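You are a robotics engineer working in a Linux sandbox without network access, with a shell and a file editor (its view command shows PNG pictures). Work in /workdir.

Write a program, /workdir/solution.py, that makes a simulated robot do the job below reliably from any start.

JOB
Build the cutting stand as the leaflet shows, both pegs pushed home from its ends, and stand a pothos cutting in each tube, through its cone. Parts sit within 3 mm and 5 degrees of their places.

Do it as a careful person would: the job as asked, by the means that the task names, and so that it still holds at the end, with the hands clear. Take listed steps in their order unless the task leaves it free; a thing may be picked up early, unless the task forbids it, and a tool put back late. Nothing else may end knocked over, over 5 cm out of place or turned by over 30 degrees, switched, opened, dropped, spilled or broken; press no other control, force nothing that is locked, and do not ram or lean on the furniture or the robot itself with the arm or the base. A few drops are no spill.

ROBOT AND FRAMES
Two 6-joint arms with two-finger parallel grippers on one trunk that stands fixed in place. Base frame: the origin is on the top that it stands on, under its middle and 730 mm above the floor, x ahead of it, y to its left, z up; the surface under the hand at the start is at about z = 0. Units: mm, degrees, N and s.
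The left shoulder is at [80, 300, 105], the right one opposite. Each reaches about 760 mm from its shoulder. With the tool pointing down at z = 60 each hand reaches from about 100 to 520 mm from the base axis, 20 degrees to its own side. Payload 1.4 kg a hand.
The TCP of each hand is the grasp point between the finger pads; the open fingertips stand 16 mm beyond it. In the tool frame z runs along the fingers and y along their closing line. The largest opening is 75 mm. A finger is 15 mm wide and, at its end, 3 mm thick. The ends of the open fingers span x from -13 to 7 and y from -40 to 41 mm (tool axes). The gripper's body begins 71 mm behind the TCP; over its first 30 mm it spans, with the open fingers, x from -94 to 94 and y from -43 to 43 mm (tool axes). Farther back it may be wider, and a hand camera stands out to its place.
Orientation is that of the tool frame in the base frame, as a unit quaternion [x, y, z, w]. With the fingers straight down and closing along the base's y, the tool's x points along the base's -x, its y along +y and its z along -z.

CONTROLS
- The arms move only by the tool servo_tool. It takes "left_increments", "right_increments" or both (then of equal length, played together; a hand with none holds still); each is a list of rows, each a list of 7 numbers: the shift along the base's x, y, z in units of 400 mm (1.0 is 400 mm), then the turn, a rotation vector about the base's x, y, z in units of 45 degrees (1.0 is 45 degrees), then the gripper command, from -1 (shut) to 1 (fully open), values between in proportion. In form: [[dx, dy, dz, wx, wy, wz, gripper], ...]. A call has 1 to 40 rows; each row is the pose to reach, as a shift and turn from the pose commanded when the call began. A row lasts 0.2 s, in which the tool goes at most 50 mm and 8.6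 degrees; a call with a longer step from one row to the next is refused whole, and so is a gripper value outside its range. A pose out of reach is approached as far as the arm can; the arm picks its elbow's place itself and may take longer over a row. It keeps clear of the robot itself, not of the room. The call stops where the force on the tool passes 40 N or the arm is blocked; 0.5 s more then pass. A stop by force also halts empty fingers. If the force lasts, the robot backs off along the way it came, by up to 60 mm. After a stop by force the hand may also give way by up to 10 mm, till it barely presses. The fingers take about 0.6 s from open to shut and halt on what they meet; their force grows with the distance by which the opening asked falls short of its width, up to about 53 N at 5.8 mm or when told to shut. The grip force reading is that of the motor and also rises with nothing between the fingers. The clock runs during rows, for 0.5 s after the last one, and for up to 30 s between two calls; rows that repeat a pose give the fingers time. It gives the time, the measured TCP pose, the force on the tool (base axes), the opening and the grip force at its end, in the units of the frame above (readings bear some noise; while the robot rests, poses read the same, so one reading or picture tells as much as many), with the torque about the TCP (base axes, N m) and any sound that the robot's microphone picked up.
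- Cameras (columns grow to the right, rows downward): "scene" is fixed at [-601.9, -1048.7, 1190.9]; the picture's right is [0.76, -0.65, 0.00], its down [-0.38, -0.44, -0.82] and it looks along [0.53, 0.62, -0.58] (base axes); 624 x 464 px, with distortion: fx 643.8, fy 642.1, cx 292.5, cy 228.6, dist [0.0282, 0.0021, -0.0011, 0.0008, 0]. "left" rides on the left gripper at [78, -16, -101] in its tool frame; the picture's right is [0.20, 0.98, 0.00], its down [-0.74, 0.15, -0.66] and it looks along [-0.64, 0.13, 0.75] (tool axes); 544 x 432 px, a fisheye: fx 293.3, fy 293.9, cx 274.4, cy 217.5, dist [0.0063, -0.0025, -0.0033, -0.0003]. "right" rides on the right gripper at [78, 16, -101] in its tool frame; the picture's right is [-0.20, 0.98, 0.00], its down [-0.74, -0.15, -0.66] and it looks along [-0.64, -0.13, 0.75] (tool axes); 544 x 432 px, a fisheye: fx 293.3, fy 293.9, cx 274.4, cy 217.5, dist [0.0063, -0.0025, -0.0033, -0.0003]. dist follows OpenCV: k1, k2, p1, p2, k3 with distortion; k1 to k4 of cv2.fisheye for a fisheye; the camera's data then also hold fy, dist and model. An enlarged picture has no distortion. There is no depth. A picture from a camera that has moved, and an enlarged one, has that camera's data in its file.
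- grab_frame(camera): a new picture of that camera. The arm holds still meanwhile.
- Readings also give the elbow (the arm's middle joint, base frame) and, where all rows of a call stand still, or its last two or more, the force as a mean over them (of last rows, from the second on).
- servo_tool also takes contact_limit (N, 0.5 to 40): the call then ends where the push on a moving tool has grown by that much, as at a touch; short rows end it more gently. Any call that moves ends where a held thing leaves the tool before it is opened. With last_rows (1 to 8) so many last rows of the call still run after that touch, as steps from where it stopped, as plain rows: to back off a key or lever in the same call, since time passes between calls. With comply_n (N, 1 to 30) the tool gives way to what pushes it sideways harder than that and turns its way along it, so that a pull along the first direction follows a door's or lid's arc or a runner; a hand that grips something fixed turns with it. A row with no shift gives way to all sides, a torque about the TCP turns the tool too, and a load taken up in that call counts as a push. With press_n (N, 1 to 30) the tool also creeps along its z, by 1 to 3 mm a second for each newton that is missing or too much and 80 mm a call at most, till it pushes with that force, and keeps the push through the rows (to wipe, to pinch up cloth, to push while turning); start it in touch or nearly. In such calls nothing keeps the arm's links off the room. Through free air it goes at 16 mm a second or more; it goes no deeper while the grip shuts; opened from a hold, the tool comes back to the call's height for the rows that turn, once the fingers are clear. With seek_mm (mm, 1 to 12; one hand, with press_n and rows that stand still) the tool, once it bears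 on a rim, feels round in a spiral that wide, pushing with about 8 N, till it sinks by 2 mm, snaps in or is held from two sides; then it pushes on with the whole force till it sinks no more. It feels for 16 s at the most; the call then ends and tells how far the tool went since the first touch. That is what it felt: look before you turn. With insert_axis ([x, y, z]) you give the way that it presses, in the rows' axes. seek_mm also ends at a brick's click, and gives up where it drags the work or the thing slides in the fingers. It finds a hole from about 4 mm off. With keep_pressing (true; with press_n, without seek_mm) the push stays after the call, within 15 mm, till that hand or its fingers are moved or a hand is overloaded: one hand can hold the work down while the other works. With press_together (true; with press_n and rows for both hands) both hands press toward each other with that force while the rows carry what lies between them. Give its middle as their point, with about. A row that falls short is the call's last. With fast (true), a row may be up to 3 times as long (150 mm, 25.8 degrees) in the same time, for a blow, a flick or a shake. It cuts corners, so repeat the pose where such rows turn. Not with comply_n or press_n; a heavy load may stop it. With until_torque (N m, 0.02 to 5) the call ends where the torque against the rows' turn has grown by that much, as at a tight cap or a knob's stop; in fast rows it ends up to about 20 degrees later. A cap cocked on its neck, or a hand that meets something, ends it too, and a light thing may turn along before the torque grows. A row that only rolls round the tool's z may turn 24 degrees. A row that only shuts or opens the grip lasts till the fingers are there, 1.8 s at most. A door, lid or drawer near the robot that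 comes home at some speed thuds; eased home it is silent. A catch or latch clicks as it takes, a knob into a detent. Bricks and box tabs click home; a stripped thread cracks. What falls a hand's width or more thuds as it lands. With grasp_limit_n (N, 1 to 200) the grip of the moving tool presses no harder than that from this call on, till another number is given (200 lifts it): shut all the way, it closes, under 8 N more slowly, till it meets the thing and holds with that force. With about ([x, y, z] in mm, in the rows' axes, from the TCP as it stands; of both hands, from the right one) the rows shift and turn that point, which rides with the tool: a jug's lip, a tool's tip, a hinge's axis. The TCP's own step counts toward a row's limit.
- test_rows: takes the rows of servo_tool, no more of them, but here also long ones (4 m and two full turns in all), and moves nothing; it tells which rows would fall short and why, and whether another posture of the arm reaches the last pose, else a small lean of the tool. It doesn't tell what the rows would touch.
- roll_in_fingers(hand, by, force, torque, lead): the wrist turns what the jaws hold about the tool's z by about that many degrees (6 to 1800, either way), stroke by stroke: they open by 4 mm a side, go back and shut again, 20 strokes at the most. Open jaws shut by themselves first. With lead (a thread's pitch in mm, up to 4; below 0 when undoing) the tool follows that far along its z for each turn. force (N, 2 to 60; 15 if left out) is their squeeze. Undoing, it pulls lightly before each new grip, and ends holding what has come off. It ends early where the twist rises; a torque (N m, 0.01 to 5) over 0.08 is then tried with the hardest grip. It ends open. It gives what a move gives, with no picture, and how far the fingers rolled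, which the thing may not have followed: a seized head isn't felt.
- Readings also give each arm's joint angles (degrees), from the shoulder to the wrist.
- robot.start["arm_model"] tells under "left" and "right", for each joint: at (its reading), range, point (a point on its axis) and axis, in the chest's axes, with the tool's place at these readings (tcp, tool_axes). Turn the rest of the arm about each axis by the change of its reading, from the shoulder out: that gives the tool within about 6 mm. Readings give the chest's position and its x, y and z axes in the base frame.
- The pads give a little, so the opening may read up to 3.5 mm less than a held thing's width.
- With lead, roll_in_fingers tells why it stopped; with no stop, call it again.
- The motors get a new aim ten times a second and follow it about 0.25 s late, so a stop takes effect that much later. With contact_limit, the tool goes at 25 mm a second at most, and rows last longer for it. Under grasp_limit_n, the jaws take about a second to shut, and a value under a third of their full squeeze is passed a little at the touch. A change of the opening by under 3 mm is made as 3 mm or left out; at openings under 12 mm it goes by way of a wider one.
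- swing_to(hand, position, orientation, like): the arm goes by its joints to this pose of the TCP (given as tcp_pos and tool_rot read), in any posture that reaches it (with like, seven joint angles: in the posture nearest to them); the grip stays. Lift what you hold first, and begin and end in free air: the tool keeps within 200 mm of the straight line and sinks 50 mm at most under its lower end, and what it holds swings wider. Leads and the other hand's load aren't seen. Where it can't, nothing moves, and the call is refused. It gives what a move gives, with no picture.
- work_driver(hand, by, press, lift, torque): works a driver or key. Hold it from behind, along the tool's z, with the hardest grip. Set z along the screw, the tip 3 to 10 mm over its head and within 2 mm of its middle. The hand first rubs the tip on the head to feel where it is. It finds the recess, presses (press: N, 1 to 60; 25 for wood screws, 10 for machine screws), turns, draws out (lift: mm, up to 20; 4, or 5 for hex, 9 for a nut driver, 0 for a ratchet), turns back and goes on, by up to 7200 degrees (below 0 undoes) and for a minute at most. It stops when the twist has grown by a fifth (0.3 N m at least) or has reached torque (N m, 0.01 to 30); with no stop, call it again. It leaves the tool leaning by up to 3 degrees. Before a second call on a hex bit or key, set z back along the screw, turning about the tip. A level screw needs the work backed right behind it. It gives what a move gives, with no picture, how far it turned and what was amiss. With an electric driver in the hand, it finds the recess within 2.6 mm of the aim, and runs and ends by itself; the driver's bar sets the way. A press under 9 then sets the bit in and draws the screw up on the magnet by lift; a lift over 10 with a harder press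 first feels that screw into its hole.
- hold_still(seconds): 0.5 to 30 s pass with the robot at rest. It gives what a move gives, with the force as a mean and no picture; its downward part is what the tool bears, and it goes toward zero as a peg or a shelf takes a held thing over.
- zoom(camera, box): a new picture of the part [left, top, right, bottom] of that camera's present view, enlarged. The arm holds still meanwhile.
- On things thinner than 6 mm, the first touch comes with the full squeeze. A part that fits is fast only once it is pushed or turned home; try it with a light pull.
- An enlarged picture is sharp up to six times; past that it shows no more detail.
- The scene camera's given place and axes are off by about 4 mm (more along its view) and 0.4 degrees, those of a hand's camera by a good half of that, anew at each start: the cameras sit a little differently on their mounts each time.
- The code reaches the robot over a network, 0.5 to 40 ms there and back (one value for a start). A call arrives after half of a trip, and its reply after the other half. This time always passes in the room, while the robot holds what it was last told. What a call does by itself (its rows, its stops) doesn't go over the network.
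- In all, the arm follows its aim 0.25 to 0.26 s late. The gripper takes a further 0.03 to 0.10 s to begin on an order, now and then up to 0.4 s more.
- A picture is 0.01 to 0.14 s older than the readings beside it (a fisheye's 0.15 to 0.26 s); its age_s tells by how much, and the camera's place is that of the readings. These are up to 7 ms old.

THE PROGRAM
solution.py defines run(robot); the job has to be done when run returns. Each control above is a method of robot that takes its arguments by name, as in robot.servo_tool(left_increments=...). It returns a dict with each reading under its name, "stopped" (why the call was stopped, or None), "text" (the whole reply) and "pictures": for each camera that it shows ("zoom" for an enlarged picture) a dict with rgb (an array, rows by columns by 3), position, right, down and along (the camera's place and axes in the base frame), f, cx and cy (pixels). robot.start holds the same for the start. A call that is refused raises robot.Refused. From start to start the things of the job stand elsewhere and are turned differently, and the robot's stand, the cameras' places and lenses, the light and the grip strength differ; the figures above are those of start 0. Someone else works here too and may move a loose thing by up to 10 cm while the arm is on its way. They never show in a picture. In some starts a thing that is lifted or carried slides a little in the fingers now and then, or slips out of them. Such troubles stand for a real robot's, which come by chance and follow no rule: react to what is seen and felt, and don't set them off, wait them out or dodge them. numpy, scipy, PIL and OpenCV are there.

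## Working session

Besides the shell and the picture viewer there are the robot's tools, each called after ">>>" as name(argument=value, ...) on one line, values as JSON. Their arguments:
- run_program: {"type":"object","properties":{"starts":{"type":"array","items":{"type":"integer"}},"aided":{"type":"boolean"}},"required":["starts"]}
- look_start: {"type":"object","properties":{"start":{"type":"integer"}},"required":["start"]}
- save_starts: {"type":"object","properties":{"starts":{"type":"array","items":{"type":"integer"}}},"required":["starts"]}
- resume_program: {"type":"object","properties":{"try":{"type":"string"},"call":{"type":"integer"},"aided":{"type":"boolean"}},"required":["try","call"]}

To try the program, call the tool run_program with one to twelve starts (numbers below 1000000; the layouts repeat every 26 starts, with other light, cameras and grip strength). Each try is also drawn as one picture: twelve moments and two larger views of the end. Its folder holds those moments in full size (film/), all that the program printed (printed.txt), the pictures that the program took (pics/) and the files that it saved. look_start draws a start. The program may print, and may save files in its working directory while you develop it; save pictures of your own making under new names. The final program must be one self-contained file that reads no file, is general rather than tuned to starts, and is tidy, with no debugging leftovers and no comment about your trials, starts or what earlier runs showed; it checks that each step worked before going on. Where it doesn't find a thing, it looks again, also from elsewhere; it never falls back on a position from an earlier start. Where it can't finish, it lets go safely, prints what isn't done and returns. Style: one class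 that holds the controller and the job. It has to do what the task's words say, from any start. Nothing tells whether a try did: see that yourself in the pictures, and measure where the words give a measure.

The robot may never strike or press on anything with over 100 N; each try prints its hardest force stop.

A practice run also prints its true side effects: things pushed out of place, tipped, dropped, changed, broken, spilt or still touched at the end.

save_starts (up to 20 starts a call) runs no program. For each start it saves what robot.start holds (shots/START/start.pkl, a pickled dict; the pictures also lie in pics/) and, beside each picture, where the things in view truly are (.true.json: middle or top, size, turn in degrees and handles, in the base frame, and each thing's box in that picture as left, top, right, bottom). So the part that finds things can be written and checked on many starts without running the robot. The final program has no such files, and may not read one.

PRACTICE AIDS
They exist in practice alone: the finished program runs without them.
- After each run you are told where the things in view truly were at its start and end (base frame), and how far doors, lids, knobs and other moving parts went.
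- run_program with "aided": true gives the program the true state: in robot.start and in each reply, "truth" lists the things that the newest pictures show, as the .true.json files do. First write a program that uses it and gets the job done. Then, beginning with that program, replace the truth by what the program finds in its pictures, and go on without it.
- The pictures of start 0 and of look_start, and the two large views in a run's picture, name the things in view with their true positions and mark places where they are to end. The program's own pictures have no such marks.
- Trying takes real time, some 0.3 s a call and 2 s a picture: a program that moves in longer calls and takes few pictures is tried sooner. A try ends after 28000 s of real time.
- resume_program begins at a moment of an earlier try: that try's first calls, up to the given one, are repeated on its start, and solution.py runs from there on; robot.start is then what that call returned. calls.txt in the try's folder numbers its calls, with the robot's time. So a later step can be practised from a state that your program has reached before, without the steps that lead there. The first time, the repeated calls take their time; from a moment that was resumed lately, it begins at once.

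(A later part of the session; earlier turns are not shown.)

```bash
cd /workdir; for s in 173 178; do echo "#### $s"; grep -E "===|FAILED|REFUSED|REPLY" runs/032_start$s/log.txt | cut -c1-330 | tail -n +12 | head -30; done
```

```text
#### 173
[382 876s] mount === peg14 loose host board (409.5,129.6,100.9 yaw -83.4 tilt 0.5)
[399 911s] squeeze_home === peg14 SEATED host board (411.3,113.1,100.6 yaw -82.8 tilt 0.1)
[400 912s] === take plate9 (622.7,-443.2,11.9 yaw -65.6 tilt 0.0) right[0] cost 4.9 seat 0 tcp [-0. -8. 31.] lean 56 a [-23.  44.  78.  14. -37. -32.]
[460 1109s] REPLY servo_tool tcp [168.5, 585.7, 397.0] [397.8, -66.2, 72.7] {} stopped in row 3 (right hand): the held thing left the tool; the commanded pose is now the measured one ['stopped in row 3 (right hand): the held thing left the tool; the commanded pose is now the measured one']
[461 1110s] === TROUBLE the plate slipped out of the right hand ['g', 'mount', 'back_out', 'glide', 'follow', 'command', 'lose']
[462 1113s] go FAILED right [ 42.7  -2.4 107.8  33.1   6.5   5.6]
[462 1114s] go FAILED right [ 19.6  -2.4 109.2  28.8 -33.5 -72.9]
[462 1115s] go FAILED right [ 64.   10.8  80.8  69.2  49.8 101.6]
[462 1117s] go FAILED right [  5.9 -18.3 116.5  47.2 -37.6 -26.6]
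[462 1118s] go FAILED right [ 74.5   3.   91.8  76.   31.6 114.6]
[462 1120s] go FAILED right [ 20.   22.9  60.9  75.   -2.1 -93.4]
[462 1122s] go FAILED right [-70.  -8.  62.  75.   0.   0.]
[471 1146s] go FAILED right [ 51.4 -18.7  86.5  83.   -6.5  91.9]
[471 1147s] go FAILED right [ 25.6 -19.7  84.1  83.   20.  -81.2]
[471 1148s] go FAILED right [ 64.5   7.1  46.9  83.    5.8 113. ]
[471 1149s] go FAILED right [ -0.7 -11.9  93.1  83.   -5.7 -81.1]
[471 1151s] go FAILED right [-35.1 -20.8 105.1  83.  -19.3  -4.2]
[471 1154s] go FAILED right [-70.  -8.  62.  75.   0.   0.]
[492 1189s] go FAILED right [ 78.6   1.6  70.5  83.   -9.7 105.9]
[492 1190s] go FAILED right [  15.3   -8.9   84.6   83.    33.2 -113. ]
[492 1191s] go FAILED right [  85.1  -14.1   72.9   83.    12.1 -113. ]
[492 1196s] go FAILED right [-70.  -8.  62.  75.   0.   0.]
[527 1245s] go FAILED right [ 59.3  17.3  70.4  36.9 -19.9 113. ]
[527 1247s] go FAILED right [-10.   19.3  53.9  83.  -19.9 103.1]
[527 1248s] go FAILED right [ 46.9  -3.6  77.7  83.  -35.2  71.5]
[527 1249s] go FAILED right [-42.5  -2.9  78.2  83.  -48.6 113. ]
[527 1250s] go FAILED right [ 91.2 -28.8  69.7  83.    5.  105.8]
[527 1251s] go FAILED right [-69.2 -24.  124.1  83.  -51.6  48.6]
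[527 1252s] go FAILED right [  94.9  -25.2   86.5   83.    26.8 -101.3]
[527 1254s] go FAILED right [ -74.2  -28.    89.6   83.    -5.1 -104.2]
#### 178
[488 1086s] mount === peg15 loose host board (364.0,-20.4,100.3 yaw -91.4 tilt 0.4)
[504 1118s] squeeze_home === peg15 SEATED host board (362.3,-29.4,100.7 yaw -90.9 tilt 0.1)
[505 1119s] === take plate9 (499.3,-578.6,12.1 yaw -92.1 tilt 0.0) right[0] cost 5.0 seat 0 tcp [-0. -8. 31.] lean 54 a [-40.  29. 102.   3. -29. -25.]
[521 1149s] REPLY servo_tool tcp [175.9, 579.0, 386.4] [352.1, -238.5, 175.9] {} stopped in row 17 (right hand): the held thing left the tool; the commanded pose is now the measured one ['heard: thud', 'stopped in row 17 (right hand): the held thing left the tool; the commanded pose is now the measured one']
[522 1150s] === TROUBLE the plate slipped out of the right hand ['g', 'mount', 'sight_seat', 'go_to', 'g', 'go', 'follow', 'command', 'lose']
[570 1245s] find_lost === plate9 loose host None (447.3,-63.6,3.6 yaw -75.8 tilt 92.8)
[571 1248s] === TROUBLE no plate can be brought to its seat []
[572 1250s] === TROUBLE no plate can be brought to its seat []
[573 1251s] === TROUBLE no plate can be brought to its seat []
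```

```bash
cd /workdir; wc -l core.py; sed -n 1,370p core.py
```

```text
2246 core.py
"""Builds the cutting stand of the leaflet and stands a pothos cutting in each tube.

Lengths are in mm, angles in degrees, poses are 4 x 4 matrices in the base frame.
"""
from types import SimpleNamespace as Record

import cv2
import numpy as np
from scipy.spatial import ConvexHull
from scipy.spatial.transform import Rotation

# ---------------------------------------------------------------- poses


def shift(x=0.0, y=0.0, z=0.0):
    x, y, z = np.broadcast_arrays(x, y, z)
    T = np.tile(np.eye(4), x.shape + (1, 1))
    T[..., 0, 3], T[..., 1, 3], T[..., 2, 3] = x, y, z
    return T


def turn(axis, angle):
    a = np.radians(angle)
    i, j = {'x': (1, 2), 'y': (2, 0), 'z': (0, 1)}[axis]
    T = np.tile(np.eye(4), np.shape(a) + (1, 1))
    T[..., i, i] = T[..., j, j] = np.cos(a)
    T[..., j, i] = np.sin(a)
    T[..., i, j] = -np.sin(a)
    return T


def flat(x, y, yaw=0.0):
    return shift(x, y) @ turn('z', yaw)


def yaw_of(T):
    return np.degrees(np.arctan2(T[..., 1, 0], T[..., 0, 0]))


def inverse(T):
    out = T.copy()
    out[..., :3, :3] = np.swapaxes(T[..., :3, :3], -1, -2)
    out[..., :3, 3:] = -out[..., :3, :3] @ T[..., :3, 3:]
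    return out


def apply(T, points):
    points = np.asarray(points, float)
    if points.ndim == 1:
        return T[..., :3, :3] @ points + T[..., :3, 3]
    return points @ np.swapaxes(T[..., :3, :3], -1, -2) + T[..., None, :3, 3]


def twist(d):
    """The pose for a shift and a rotation vector."""
    d = np.asarray(d, float)
    T = shift(d[..., 0], d[..., 1], d[..., 2])
    T[..., :3, :3] = Rotation.from_rotvec(np.radians(d[..., 3:])).as_matrix()
    return T


def untwist(T):
    return np.concatenate([T[..., :3, 3], np.degrees(Rotation.from_matrix(T[..., :3, :3]).as_rotvec())], -1)


def axes(x, y, z, origin=(0, 0, 0)):
    u, _, v = np.linalg.svd(np.array([x, y, z], float).T)
    T = shift(*origin)
    T[:3, :3] = u @ v
    return T


def norm(v):
    return np.linalg.norm(v, axis=-1)


def unit(v):
    return v / np.maximum(norm(v), 1e-9)[..., None]


def grid(*ranges):
    return np.stack(np.meshgrid(*ranges, indexing='ij'), -1).reshape(-1, len(ranges))


def span(limit, step):
    return np.arange(-int(limit / step), int(limit / step) + 1) * float(step)


# ---------------------------------------------------------------- solids


def box(centre, size, rounding=0.0):
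    """A box whose upright edges may be rounded, as far as a cylinder."""
    return Record(T=shift(*centre), half=np.array(size, float) / 2, rounding=rounding)


def drum(z0, z1, radius):
    return box((0, 0, (z0 + z1) / 2), (2 * radius, 2 * radius, z1 - z0), radius)


def rod(a, b, radius):
    a, b = np.array(a, float), np.array(b, float)
    z = unit(b - a)
    x = unit(np.cross(z, np.eye(3)[np.argmin(abs(z))]))
    return moved([drum(0, norm(b - a), radius)], axes(x, np.cross(z, x), z, a))[0]


def moved(solids, T, grow=0.0):
    return [Record(T=T @ s.T, half=s.half + grow, rounding=max(s.rounding + grow, 0) if s.rounding else 0) for s in solids]


def corners(solids):
    return np.vstack([apply(s.T, grid((-1, 1), (-1, 1), (-1, 1)) * s.half) for s in solids])


def distance(solid, points):
    p = abs((points - solid.T[:3, 3]) @ solid.T[:3, :3]) - solid.half
    x, y, z = p[:, 0] + solid.rounding, p[:, 1] + solid.rounding, p[:, 2]
    side = np.hypot(np.maximum(x, 0), np.maximum(y, 0)) + np.minimum(np.maximum(x, y), 0) - solid.rounding
    return np.hypot(np.maximum(side, 0), np.maximum(z, 0)) + np.minimum(np.maximum(side, z), 0)


def balls(solids, step, margin=0.0):
    """Spheres (x, y, z, radius) that fill solids."""
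    out = []
    for s in solids:
        r = min(s.half.min(), step)
        p = grid(*[np.linspace(r - h, h - r, int(np.ceil(2 * (h - r) / (1.5 * step) - 1e-6)) + 1) for h in s.half])
        if s.rounding > r:
            core = np.clip(p[:, :2], s.rounding - s.half[:2], s.half[:2] - s.rounding)
            p[:, :2] = core + unit(p[:, :2] - core) * np.minimum(norm(p[:, :2] - core), s.rounding - r)[:, None]
        out.append(np.c_[apply(s.T, p), np.full(len(p), r + margin)])
    return np.vstack(out)


def free_share(eye, points, solids):
    """The share of the way from the eye to each point that lies before the first solid."""
    out = np.ones(len(points))
    for s in solids:
        e = (eye - s.T[:3, 3]) @ s.T[:3, :3]
        d = (points - eye) @ s.T[:3, :3] + 1e-9
        a, b = (-s.half - e) / d, (s.half - e) / d
        near, far = np.minimum(a, b).max(1), np.maximum(a, b).min(1)
        if s.rounding >= s.half[:2].max():
            dd, de = (d[:, :2] ** 2).sum(1), d[:, :2] @ e[:2]
            root = np.sqrt(np.maximum(de ** 2 - dd * (e[:2] @ e[:2] - s.rounding ** 2), 0))
            near, far = np.maximum(near, (-de - root) / dd), np.minimum(far, (root - de) / dd)
        out = np.where((near < far) & (far > 0), np.minimum(out, near), out)
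    return out


def hidden(eye, points, solids):
    return free_share(eye, points, solids) < 1


# ---------------------------------------------------------------- the arms

SIDE = {'left': 1, 'right': -1}
OTHER = {'left': 'right', 'right': 'left'}
LOW = np.array([-148, -88, 2, -88, -88, -118.0])
HIGH = np.array([148, 118, 175, 88, 88, 118.0])
FULL_OPENING = 75.0
FINGER = np.array([(16, -8), (8, -15), (-6, -29), (-20, -44), (-32, -59), (-48, -95), (-60, -95)], float)
LINKS = [
    [drum(-105, 0, 42), box((15, 0, 0), (80, 76, 76))],
    [drum(55, 230, 36), box((-15, 0, 255), (125, 96, 130))],
    [box((-52, 0, 125), (70, 56, 190)), box((-60, 0, 245), (66, 72, 66))],
    [box((-66, 0, 74), (72, 66, 70)), box((0, 0, 30), (64, 64, 30))],
]
POLE = [drum(0, 45, 54), rod((0, 0, 40), (-8, 0, 110), 36), rod((0, 0, 90), (-130, 0, 800), 26)]

WALL = [box((200, 0, 400), (400, 3000, 800))]
# Where things may stand that have not been found: low ones anywhere, tall ones at the back.
LOW_THINGS = [box((400, 0, 55), (1200, 2400, 110))]
TALL_THINGS = [box((600, 0, 115), (360, 2400, 230))] + moved([box((150, 0, 150), (300, 2400, 300))], shift(x=425) @ turn('y', 30))

# What calibration finds for an arm: joint zeros, the camera on its mount, the foot, sag per N m, play.
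ZEROS, MOUNT, FOOT, SAG, PLAY = slice(0, 6), slice(6, 12), slice(12, 18), slice(18, 22), 22
ERROR_MEAN = np.r_[np.zeros(18), 0.065, 0.1, 0.45, 1.25, 0.14]
ERROR_SPREAD = np.r_[1, 1, 1, 1.5, 1.5, 4, 2.5, 2.5, 2.5, 0.25, 0.25, 0.25, 0.7, 0.7, 0.7, 0.6, 0.6, 1e-3, 0.03, 0.08, 0.15, 0.4, 0.03]

# The joints stick within about this many degrees of their aim; a fading shake of the aim centres them on it.
FRICTION = np.array([0.5, 0.75, 0.85, 0.75, 0.6, 0.5])
SHAKE = FRICTION * (1, -1, 1, -1, 1, 1)
FADING, GENTLE = np.r_[np.linspace(3, 0.8, 16), 0], np.r_[np.full(10, 1.5), 1.2, 0.8, 0]
# Degrees that each joint gives way per N m.
GIVE = np.array([0.72, 0.78, 0.82, 6.2, 7.0, 5.7])


def frames(foot, a):
    """The frames of the turret, upper arm, forearm, wrist and tool for joint angles a."""
    turret = foot @ shift(z=105) @ turn('z', a[..., 0])
    upper = turret @ shift(x=20) @ turn('y', a[..., 1])
    fore = upper @ shift(z=264) @ turn('y', a[..., 2])
    wrist = fore @ shift(-60, 0, 245) @ turn('y', a[..., 3])
    tool = wrist @ shift(z=74) @ turn('x', a[..., 4]) @ turn('z', a[..., 5]) @ shift(44, 0, 166.3)
    return turret, upper, fore, wrist, tool


def joints_for(foot, T):
    """The joint angles for tool poses; not a number beyond reach."""
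    T = inverse(foot) @ T
    w = apply(T, (-44, 0, -166.3))
    yaw = np.degrees(np.arctan2(w[..., 1], w[..., 0]))
    M = turn('z', -yaw) @ T
    pitch = np.arctan2(M[..., 0, 2], M[..., 2, 2]) % (2 * np.pi)
    out, up = norm(w[..., :2]) - 20 - 74 * np.sin(pitch), w[..., 2] - 105 - 74 * np.cos(pitch)
    fore = np.hypot(245, 60)
    cosine = (out ** 2 + up ** 2 - 264 ** 2 - fore ** 2) / (2 * 264 * fore)
    bend = np.arccos(np.where(abs(cosine) <= 1, cosine, np.nan))
    shoulder = np.arctan2(out, up) - np.arctan2(fore * np.sin(bend), 264 + fore * np.cos(bend))
    elbow = bend + np.arctan2(60, 245)
    return np.degrees(np.stack([np.radians(yaw), shoulder, elbow, pitch - shoulder - elbow,
                                -np.arcsin(np.clip(M[..., 1, 2], -1, 1)), np.arctan2(M[..., 1, 0], M[..., 1, 1])], -1))


def gravity_torques(a, payload=0.0):
    """N m on the shoulder, the elbow and the two wrist joints."""
    _, upper, fore, wrist, tool = frames(np.eye(4), a)
    masses = [(1.24, apply(upper, (0, 0, 132))), (0.85, apply(fore, (-30, 0, 122))), (0.46, apply(wrist, (-50, 0, 64))),
              (0.55, apply(tool, (-40, 0, -90))), (payload, tool[..., :3, 3])]
    hinges = [(f[..., :3, 3], f[..., :3, 1]) for f in (upper, fore, wrist)] + [(apply(wrist, (0, 0, 74)), wrist[..., :3, 0])]
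    return np.stack([sum(0.00981 * m * ((c - p)[..., 0] * axis[..., 1] - (c - p)[..., 1] * axis[..., 0]) for m, c in masses[j:])
                     for j, (p, axis) in enumerate(hinges)], -1)


def joint_errors(errors, a, payload=0.0):
    """How far the links stand from what the motors read, without the play."""
    out = np.zeros(np.shape(a)) + errors[ZEROS]
    out[..., 1:5] += errors[SAG] * gravity_torques(a, payload)
    return out


def finger_thickness(z):
    return 3 + 0.35 * (16 - z)


def hand_solids(hand, opening, camera=True):
    out = [box((-43, 0, -73), (104, 88, 26)), moved([drum(-197, -85, 30)], shift(x=-44))[0], box((-85, 0, -98), (22, 34, 26))]
    for side in (-1, 1):
        out.append(box((-43, side * (opening / 2 + 14), -60), (104, 30, 24)))
        for (z0, _), (z1, back) in zip(FINGER[:-2], FINGER[1:-1]):
            t = finger_thickness(z1)
            out.append(box(((back + 7) / 2, side * (opening + t) / 2, (z0 + z1) / 2), (7 - back, t, z0 - z1)))
    if camera:
        out += [box((83, -17 * SIDE[hand], -107), (30, 30, 30)), rod((-20, 0, -120), (80, -16 * SIDE[hand], -108), 7)]
    return out


def hand_balls(hand, opening):
    solids = hand_solids(hand, opening)
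    out = [balls(solids[:3] + solids[-2:], 16, 4), balls([solids[3], solids[9]], 13, 2)]
    for z in (16, 10, 3, -5, -14, -24, -35, -47):
        back = np.interp(-z, -FINGER[:, 0], FINGER[:, 1])
        x = np.linspace(back, 7, int((7 - back) / 14) + 2)
        y = opening / 2 + finger_thickness(z)
        out.append(grid(x, (-y, -opening / 2, opening / 2, y), (z,), (0,)))
    return np.vstack(out)


def parked(hand):
    return np.array([70 * SIDE[hand], -8, 62, 75, 0, 0.0])


LINK_BALLS = [balls(link, 36, 9) for link in LINKS]

# ---------------------------------------------------------------- shapes
# A shape has sharp edges (points with tangents), round walls (a pose, and z0, r0, z1, r1 along its axis) and solids.


def line(a, b, trim=0.8):
    a, b = np.array(a, float), np.array(b, float)
    s = np.arange(trim, norm(b - a) - trim + 1e-6, 0.7)
    return np.c_[a + s[:, None] * unit(b - a), np.tile(unit(b - a), (len(s), 1))]


def loop(points, trim=0.8):
    return np.vstack([line(a, b, trim) for a, b in zip(points, points[1:] + points[:1])])


def rectangle(x, y, z, length, width, trim=0.8):
    return loop([(x + i * length / 2, y + j * width / 2, z) for i, j in ((-1, -1), (1, -1), (1, 1), (-1, 1))], trim)


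def circle(x, y, z, radius):
    t = np.linspace(0, 2 * np.pi, int(9 * radius), endpoint=False)
    return np.c_[x + radius * np.cos(t), y + radius * np.sin(t), z + 0 * t, -np.sin(t), np.cos(t), 0 * t]


def cuboid(solid, trim=1.5):
    """The twelve edges of a box."""
    out = []
    for k, along in enumerate(np.eye(3)):
        for p in grid(*[(0,) if j == k else (-1, 1) for j in range(3)]):
            out.append(line(apply(solid.T, (p - along) * solid.half), apply(solid.T, (p + along) * solid.half), trim))
    return np.vstack(out)


def shape(edges, solids, walls=(), level=None, tint=None, yaws=(0,), clear=False):
    """Level, tint and yaws tell how to find it from above: the height of its outline and its contrast to the table."""
    return Record(edges=np.vstack(edges), solids=solids, walls=[(np.eye(4), wall) for wall in walls],
                  level=level, tint=tint, yaws=yaws, opaque=[] if clear else solids)


def moved_edges(edges, T):
    return np.c_[apply(T, edges[:, :3]), edges[:, 3:] @ T[:3, :3].T]


def joined(members):
    """One shape of several, each with its pose."""
    out = shape([moved_edges(form.edges, T) for form, T in members], [s for form, T in members for s in moved(form.solids, T)], yaws=CROSSWISE)
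    out.walls = [(T @ W, wall) for form, T in members for W, wall in form.walls]
    out.opaque = [s for form, T in members for s in moved(form.opaque, T)]
    return out


def upright_shape():
    body, top, foot = box((0, 0, 46), (13.7, 53.5, 61.7)), box((0, 0, 94.5), (13.7, 29.3, 36.6)), box((0, 0, 8), (13.7, 29.3, 15.6))
    edges = np.vstack([cuboid(body), cuboid(top), cuboid(foot)])
    seam = (abs(abs(edges[:, 2] - 46) - 31) < 1.5) & (abs(edges[:, 1]) < 17) & (abs(edges[:, 5]) < 0.5)
    holes = [loop([(x, -5.6, 92.3), (x, 5.6, 92.3), (x, 5.6, 103.4), (x, -5.6, 103.4)]) for x in (-6.85, 6.85)]
    return shape([edges[~seam]] + holes, [body, top, foot], level=113, tint=WALNUT, yaws=np.arange(0, 180, 10))


def cone_shape():
    edges = [circle(0, 0, z, radius) for z, radius in ((0.2, 9.7), (12, 15.6), (21, 22), (29.5, 22), (30, 19))]
    solids = [drum(21.1, 29.5, 21.7), drum(16.5, 21.1, 18.7), drum(12.1, 16.5, 15.6), drum(4, 12.1, 11), drum(0, 4, 9.6)]
    return shape(edges, solids, [(0, 9.7, 5, 11.4), (5, 11.4, 12, 11.4), (12, 15.6, 21, 22), (21, 22, 28.5, 22)], level=30, tint=WHITE)


def block_shape(size, tint, yaws, trim=4):
    solid = box((0, 0, size[2] / 2), size)
    return shape([cuboid(solid, trim)], [solid], level=size[2], tint=tint, yaws=yaws)


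MORTISES = (-172, 172)
HOLES = (-108, -36, 36, 108)
SLOT_Y = -35
WALNUT, PINE, WHITE, GREEN = (0, 0.5, 0), (0.25, 0.6, 0), (0.6, 0, 0), (0, 0, 0.4)
CROSSWISE = np.arange(-150, -29, 3)
PEG = [box((-13.7, 0, 8.5), (18.4, 15.45, 16.3)), box((9.1, 0, 5.1), (27.2, 9.85, 8.4))]
LEAFLET = moved([box((0, 0, 150), (420, 2, 300))], shift(z=5) @ turn('x', -30))
STEM = 160
LEAF = shift(0, 17, 182) @ turn('x', -40)
CUTTING_OUTLINE = np.vstack([(0, 0, 0), (0, 0, STEM), apply(LEAF, [
    (0, 0, 0), (16, 0, 4), (23, 0, 18), (18, 0, 36), (0, 0, 62), (-18, 0, 36), (-23, 0, 18), (-16, 0, 4), (0, 0, 0)])])

SHAPES = {
    'board': shape([rectangle(0, 0, 24, 399.9, 96, 5), rectangle(0, SLOT_Y, 24, 70.8, 5.7)]
                   + [rectangle(x, 0, 24, 14.55, 30.55) for x in MORTISES] + [circle(x, 0, 24, 15.6) for x in HOLES],
                   [box((0, 0, 12), (400, 96, 24))], level=24, tint=WALNUT, yaws=np.arange(-130, -49, 1.5)),
    'rail': shape([rectangle(0, 0, z, 399.9, 53.85, 5) for z in (15, 0.1)]
                  + [rectangle(x, 0, 15, 14.95, 30.95) for x in MORTISES] + [circle(x, 0, 15, 15.9) for x in HOLES],
                  [box((0, 0, 7.5), (400, 54, 15))], level=15, tint=WALNUT, yaws=np.arange(-180, 0, 1.5)),
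    'upright': upright_shape(),
    'peg': shape([cuboid(s, 2) for s in PEG], PEG, level=9.3, tint=PINE, yaws=np.arange(0, 360, 10)),
    'plate': block_shape((69.6, 4.5, 32), PINE, CROSSWISE, 1.5),
    'tube': shape([circle(0, 0, z, radius) for z, radius in ((105, 15.05), (105, 12.7), (101.8, 15.05), (5, 12), (0.8, 13.6))],
                  [drum(0, 105, 15)], [(5, 15, 100, 15)], level=105, clear=True),
    'cone': cone_shape(),
    'cutting': shape([circle(0, 0, 0, 2.7)], [drum(0, STEM, 2.7), rod((0, 0, STEM), LEAF[:3, 3], 2.5)]
                     + moved([box((0, 0, 22), (44, 8, 40)), box((0, 0, 50), (20, 8, 20))], LEAF), [(0, 2.7, STEM, 2.7)]),
    'rack': block_shape((210, 64, 24), PINE, CROSSWISE),
    'block': block_shape((232, 52, 46), PINE, CROSSWISE),
    'carton': block_shape((122, 58, 186), GREEN, np.arange(-125, -54, 3)),
    'leaflet': shape([cuboid(LEAFLET[0])], LEAFLET + [box((0, 76, 1), (420, 152, 2)), box((0, 110, 65), (420, 76, 130))],
                     level=5, tint=WHITE, yaws=np.arange(-114, -65, 1.5)),
}

# ---------------------------------------------------------------- the job
```

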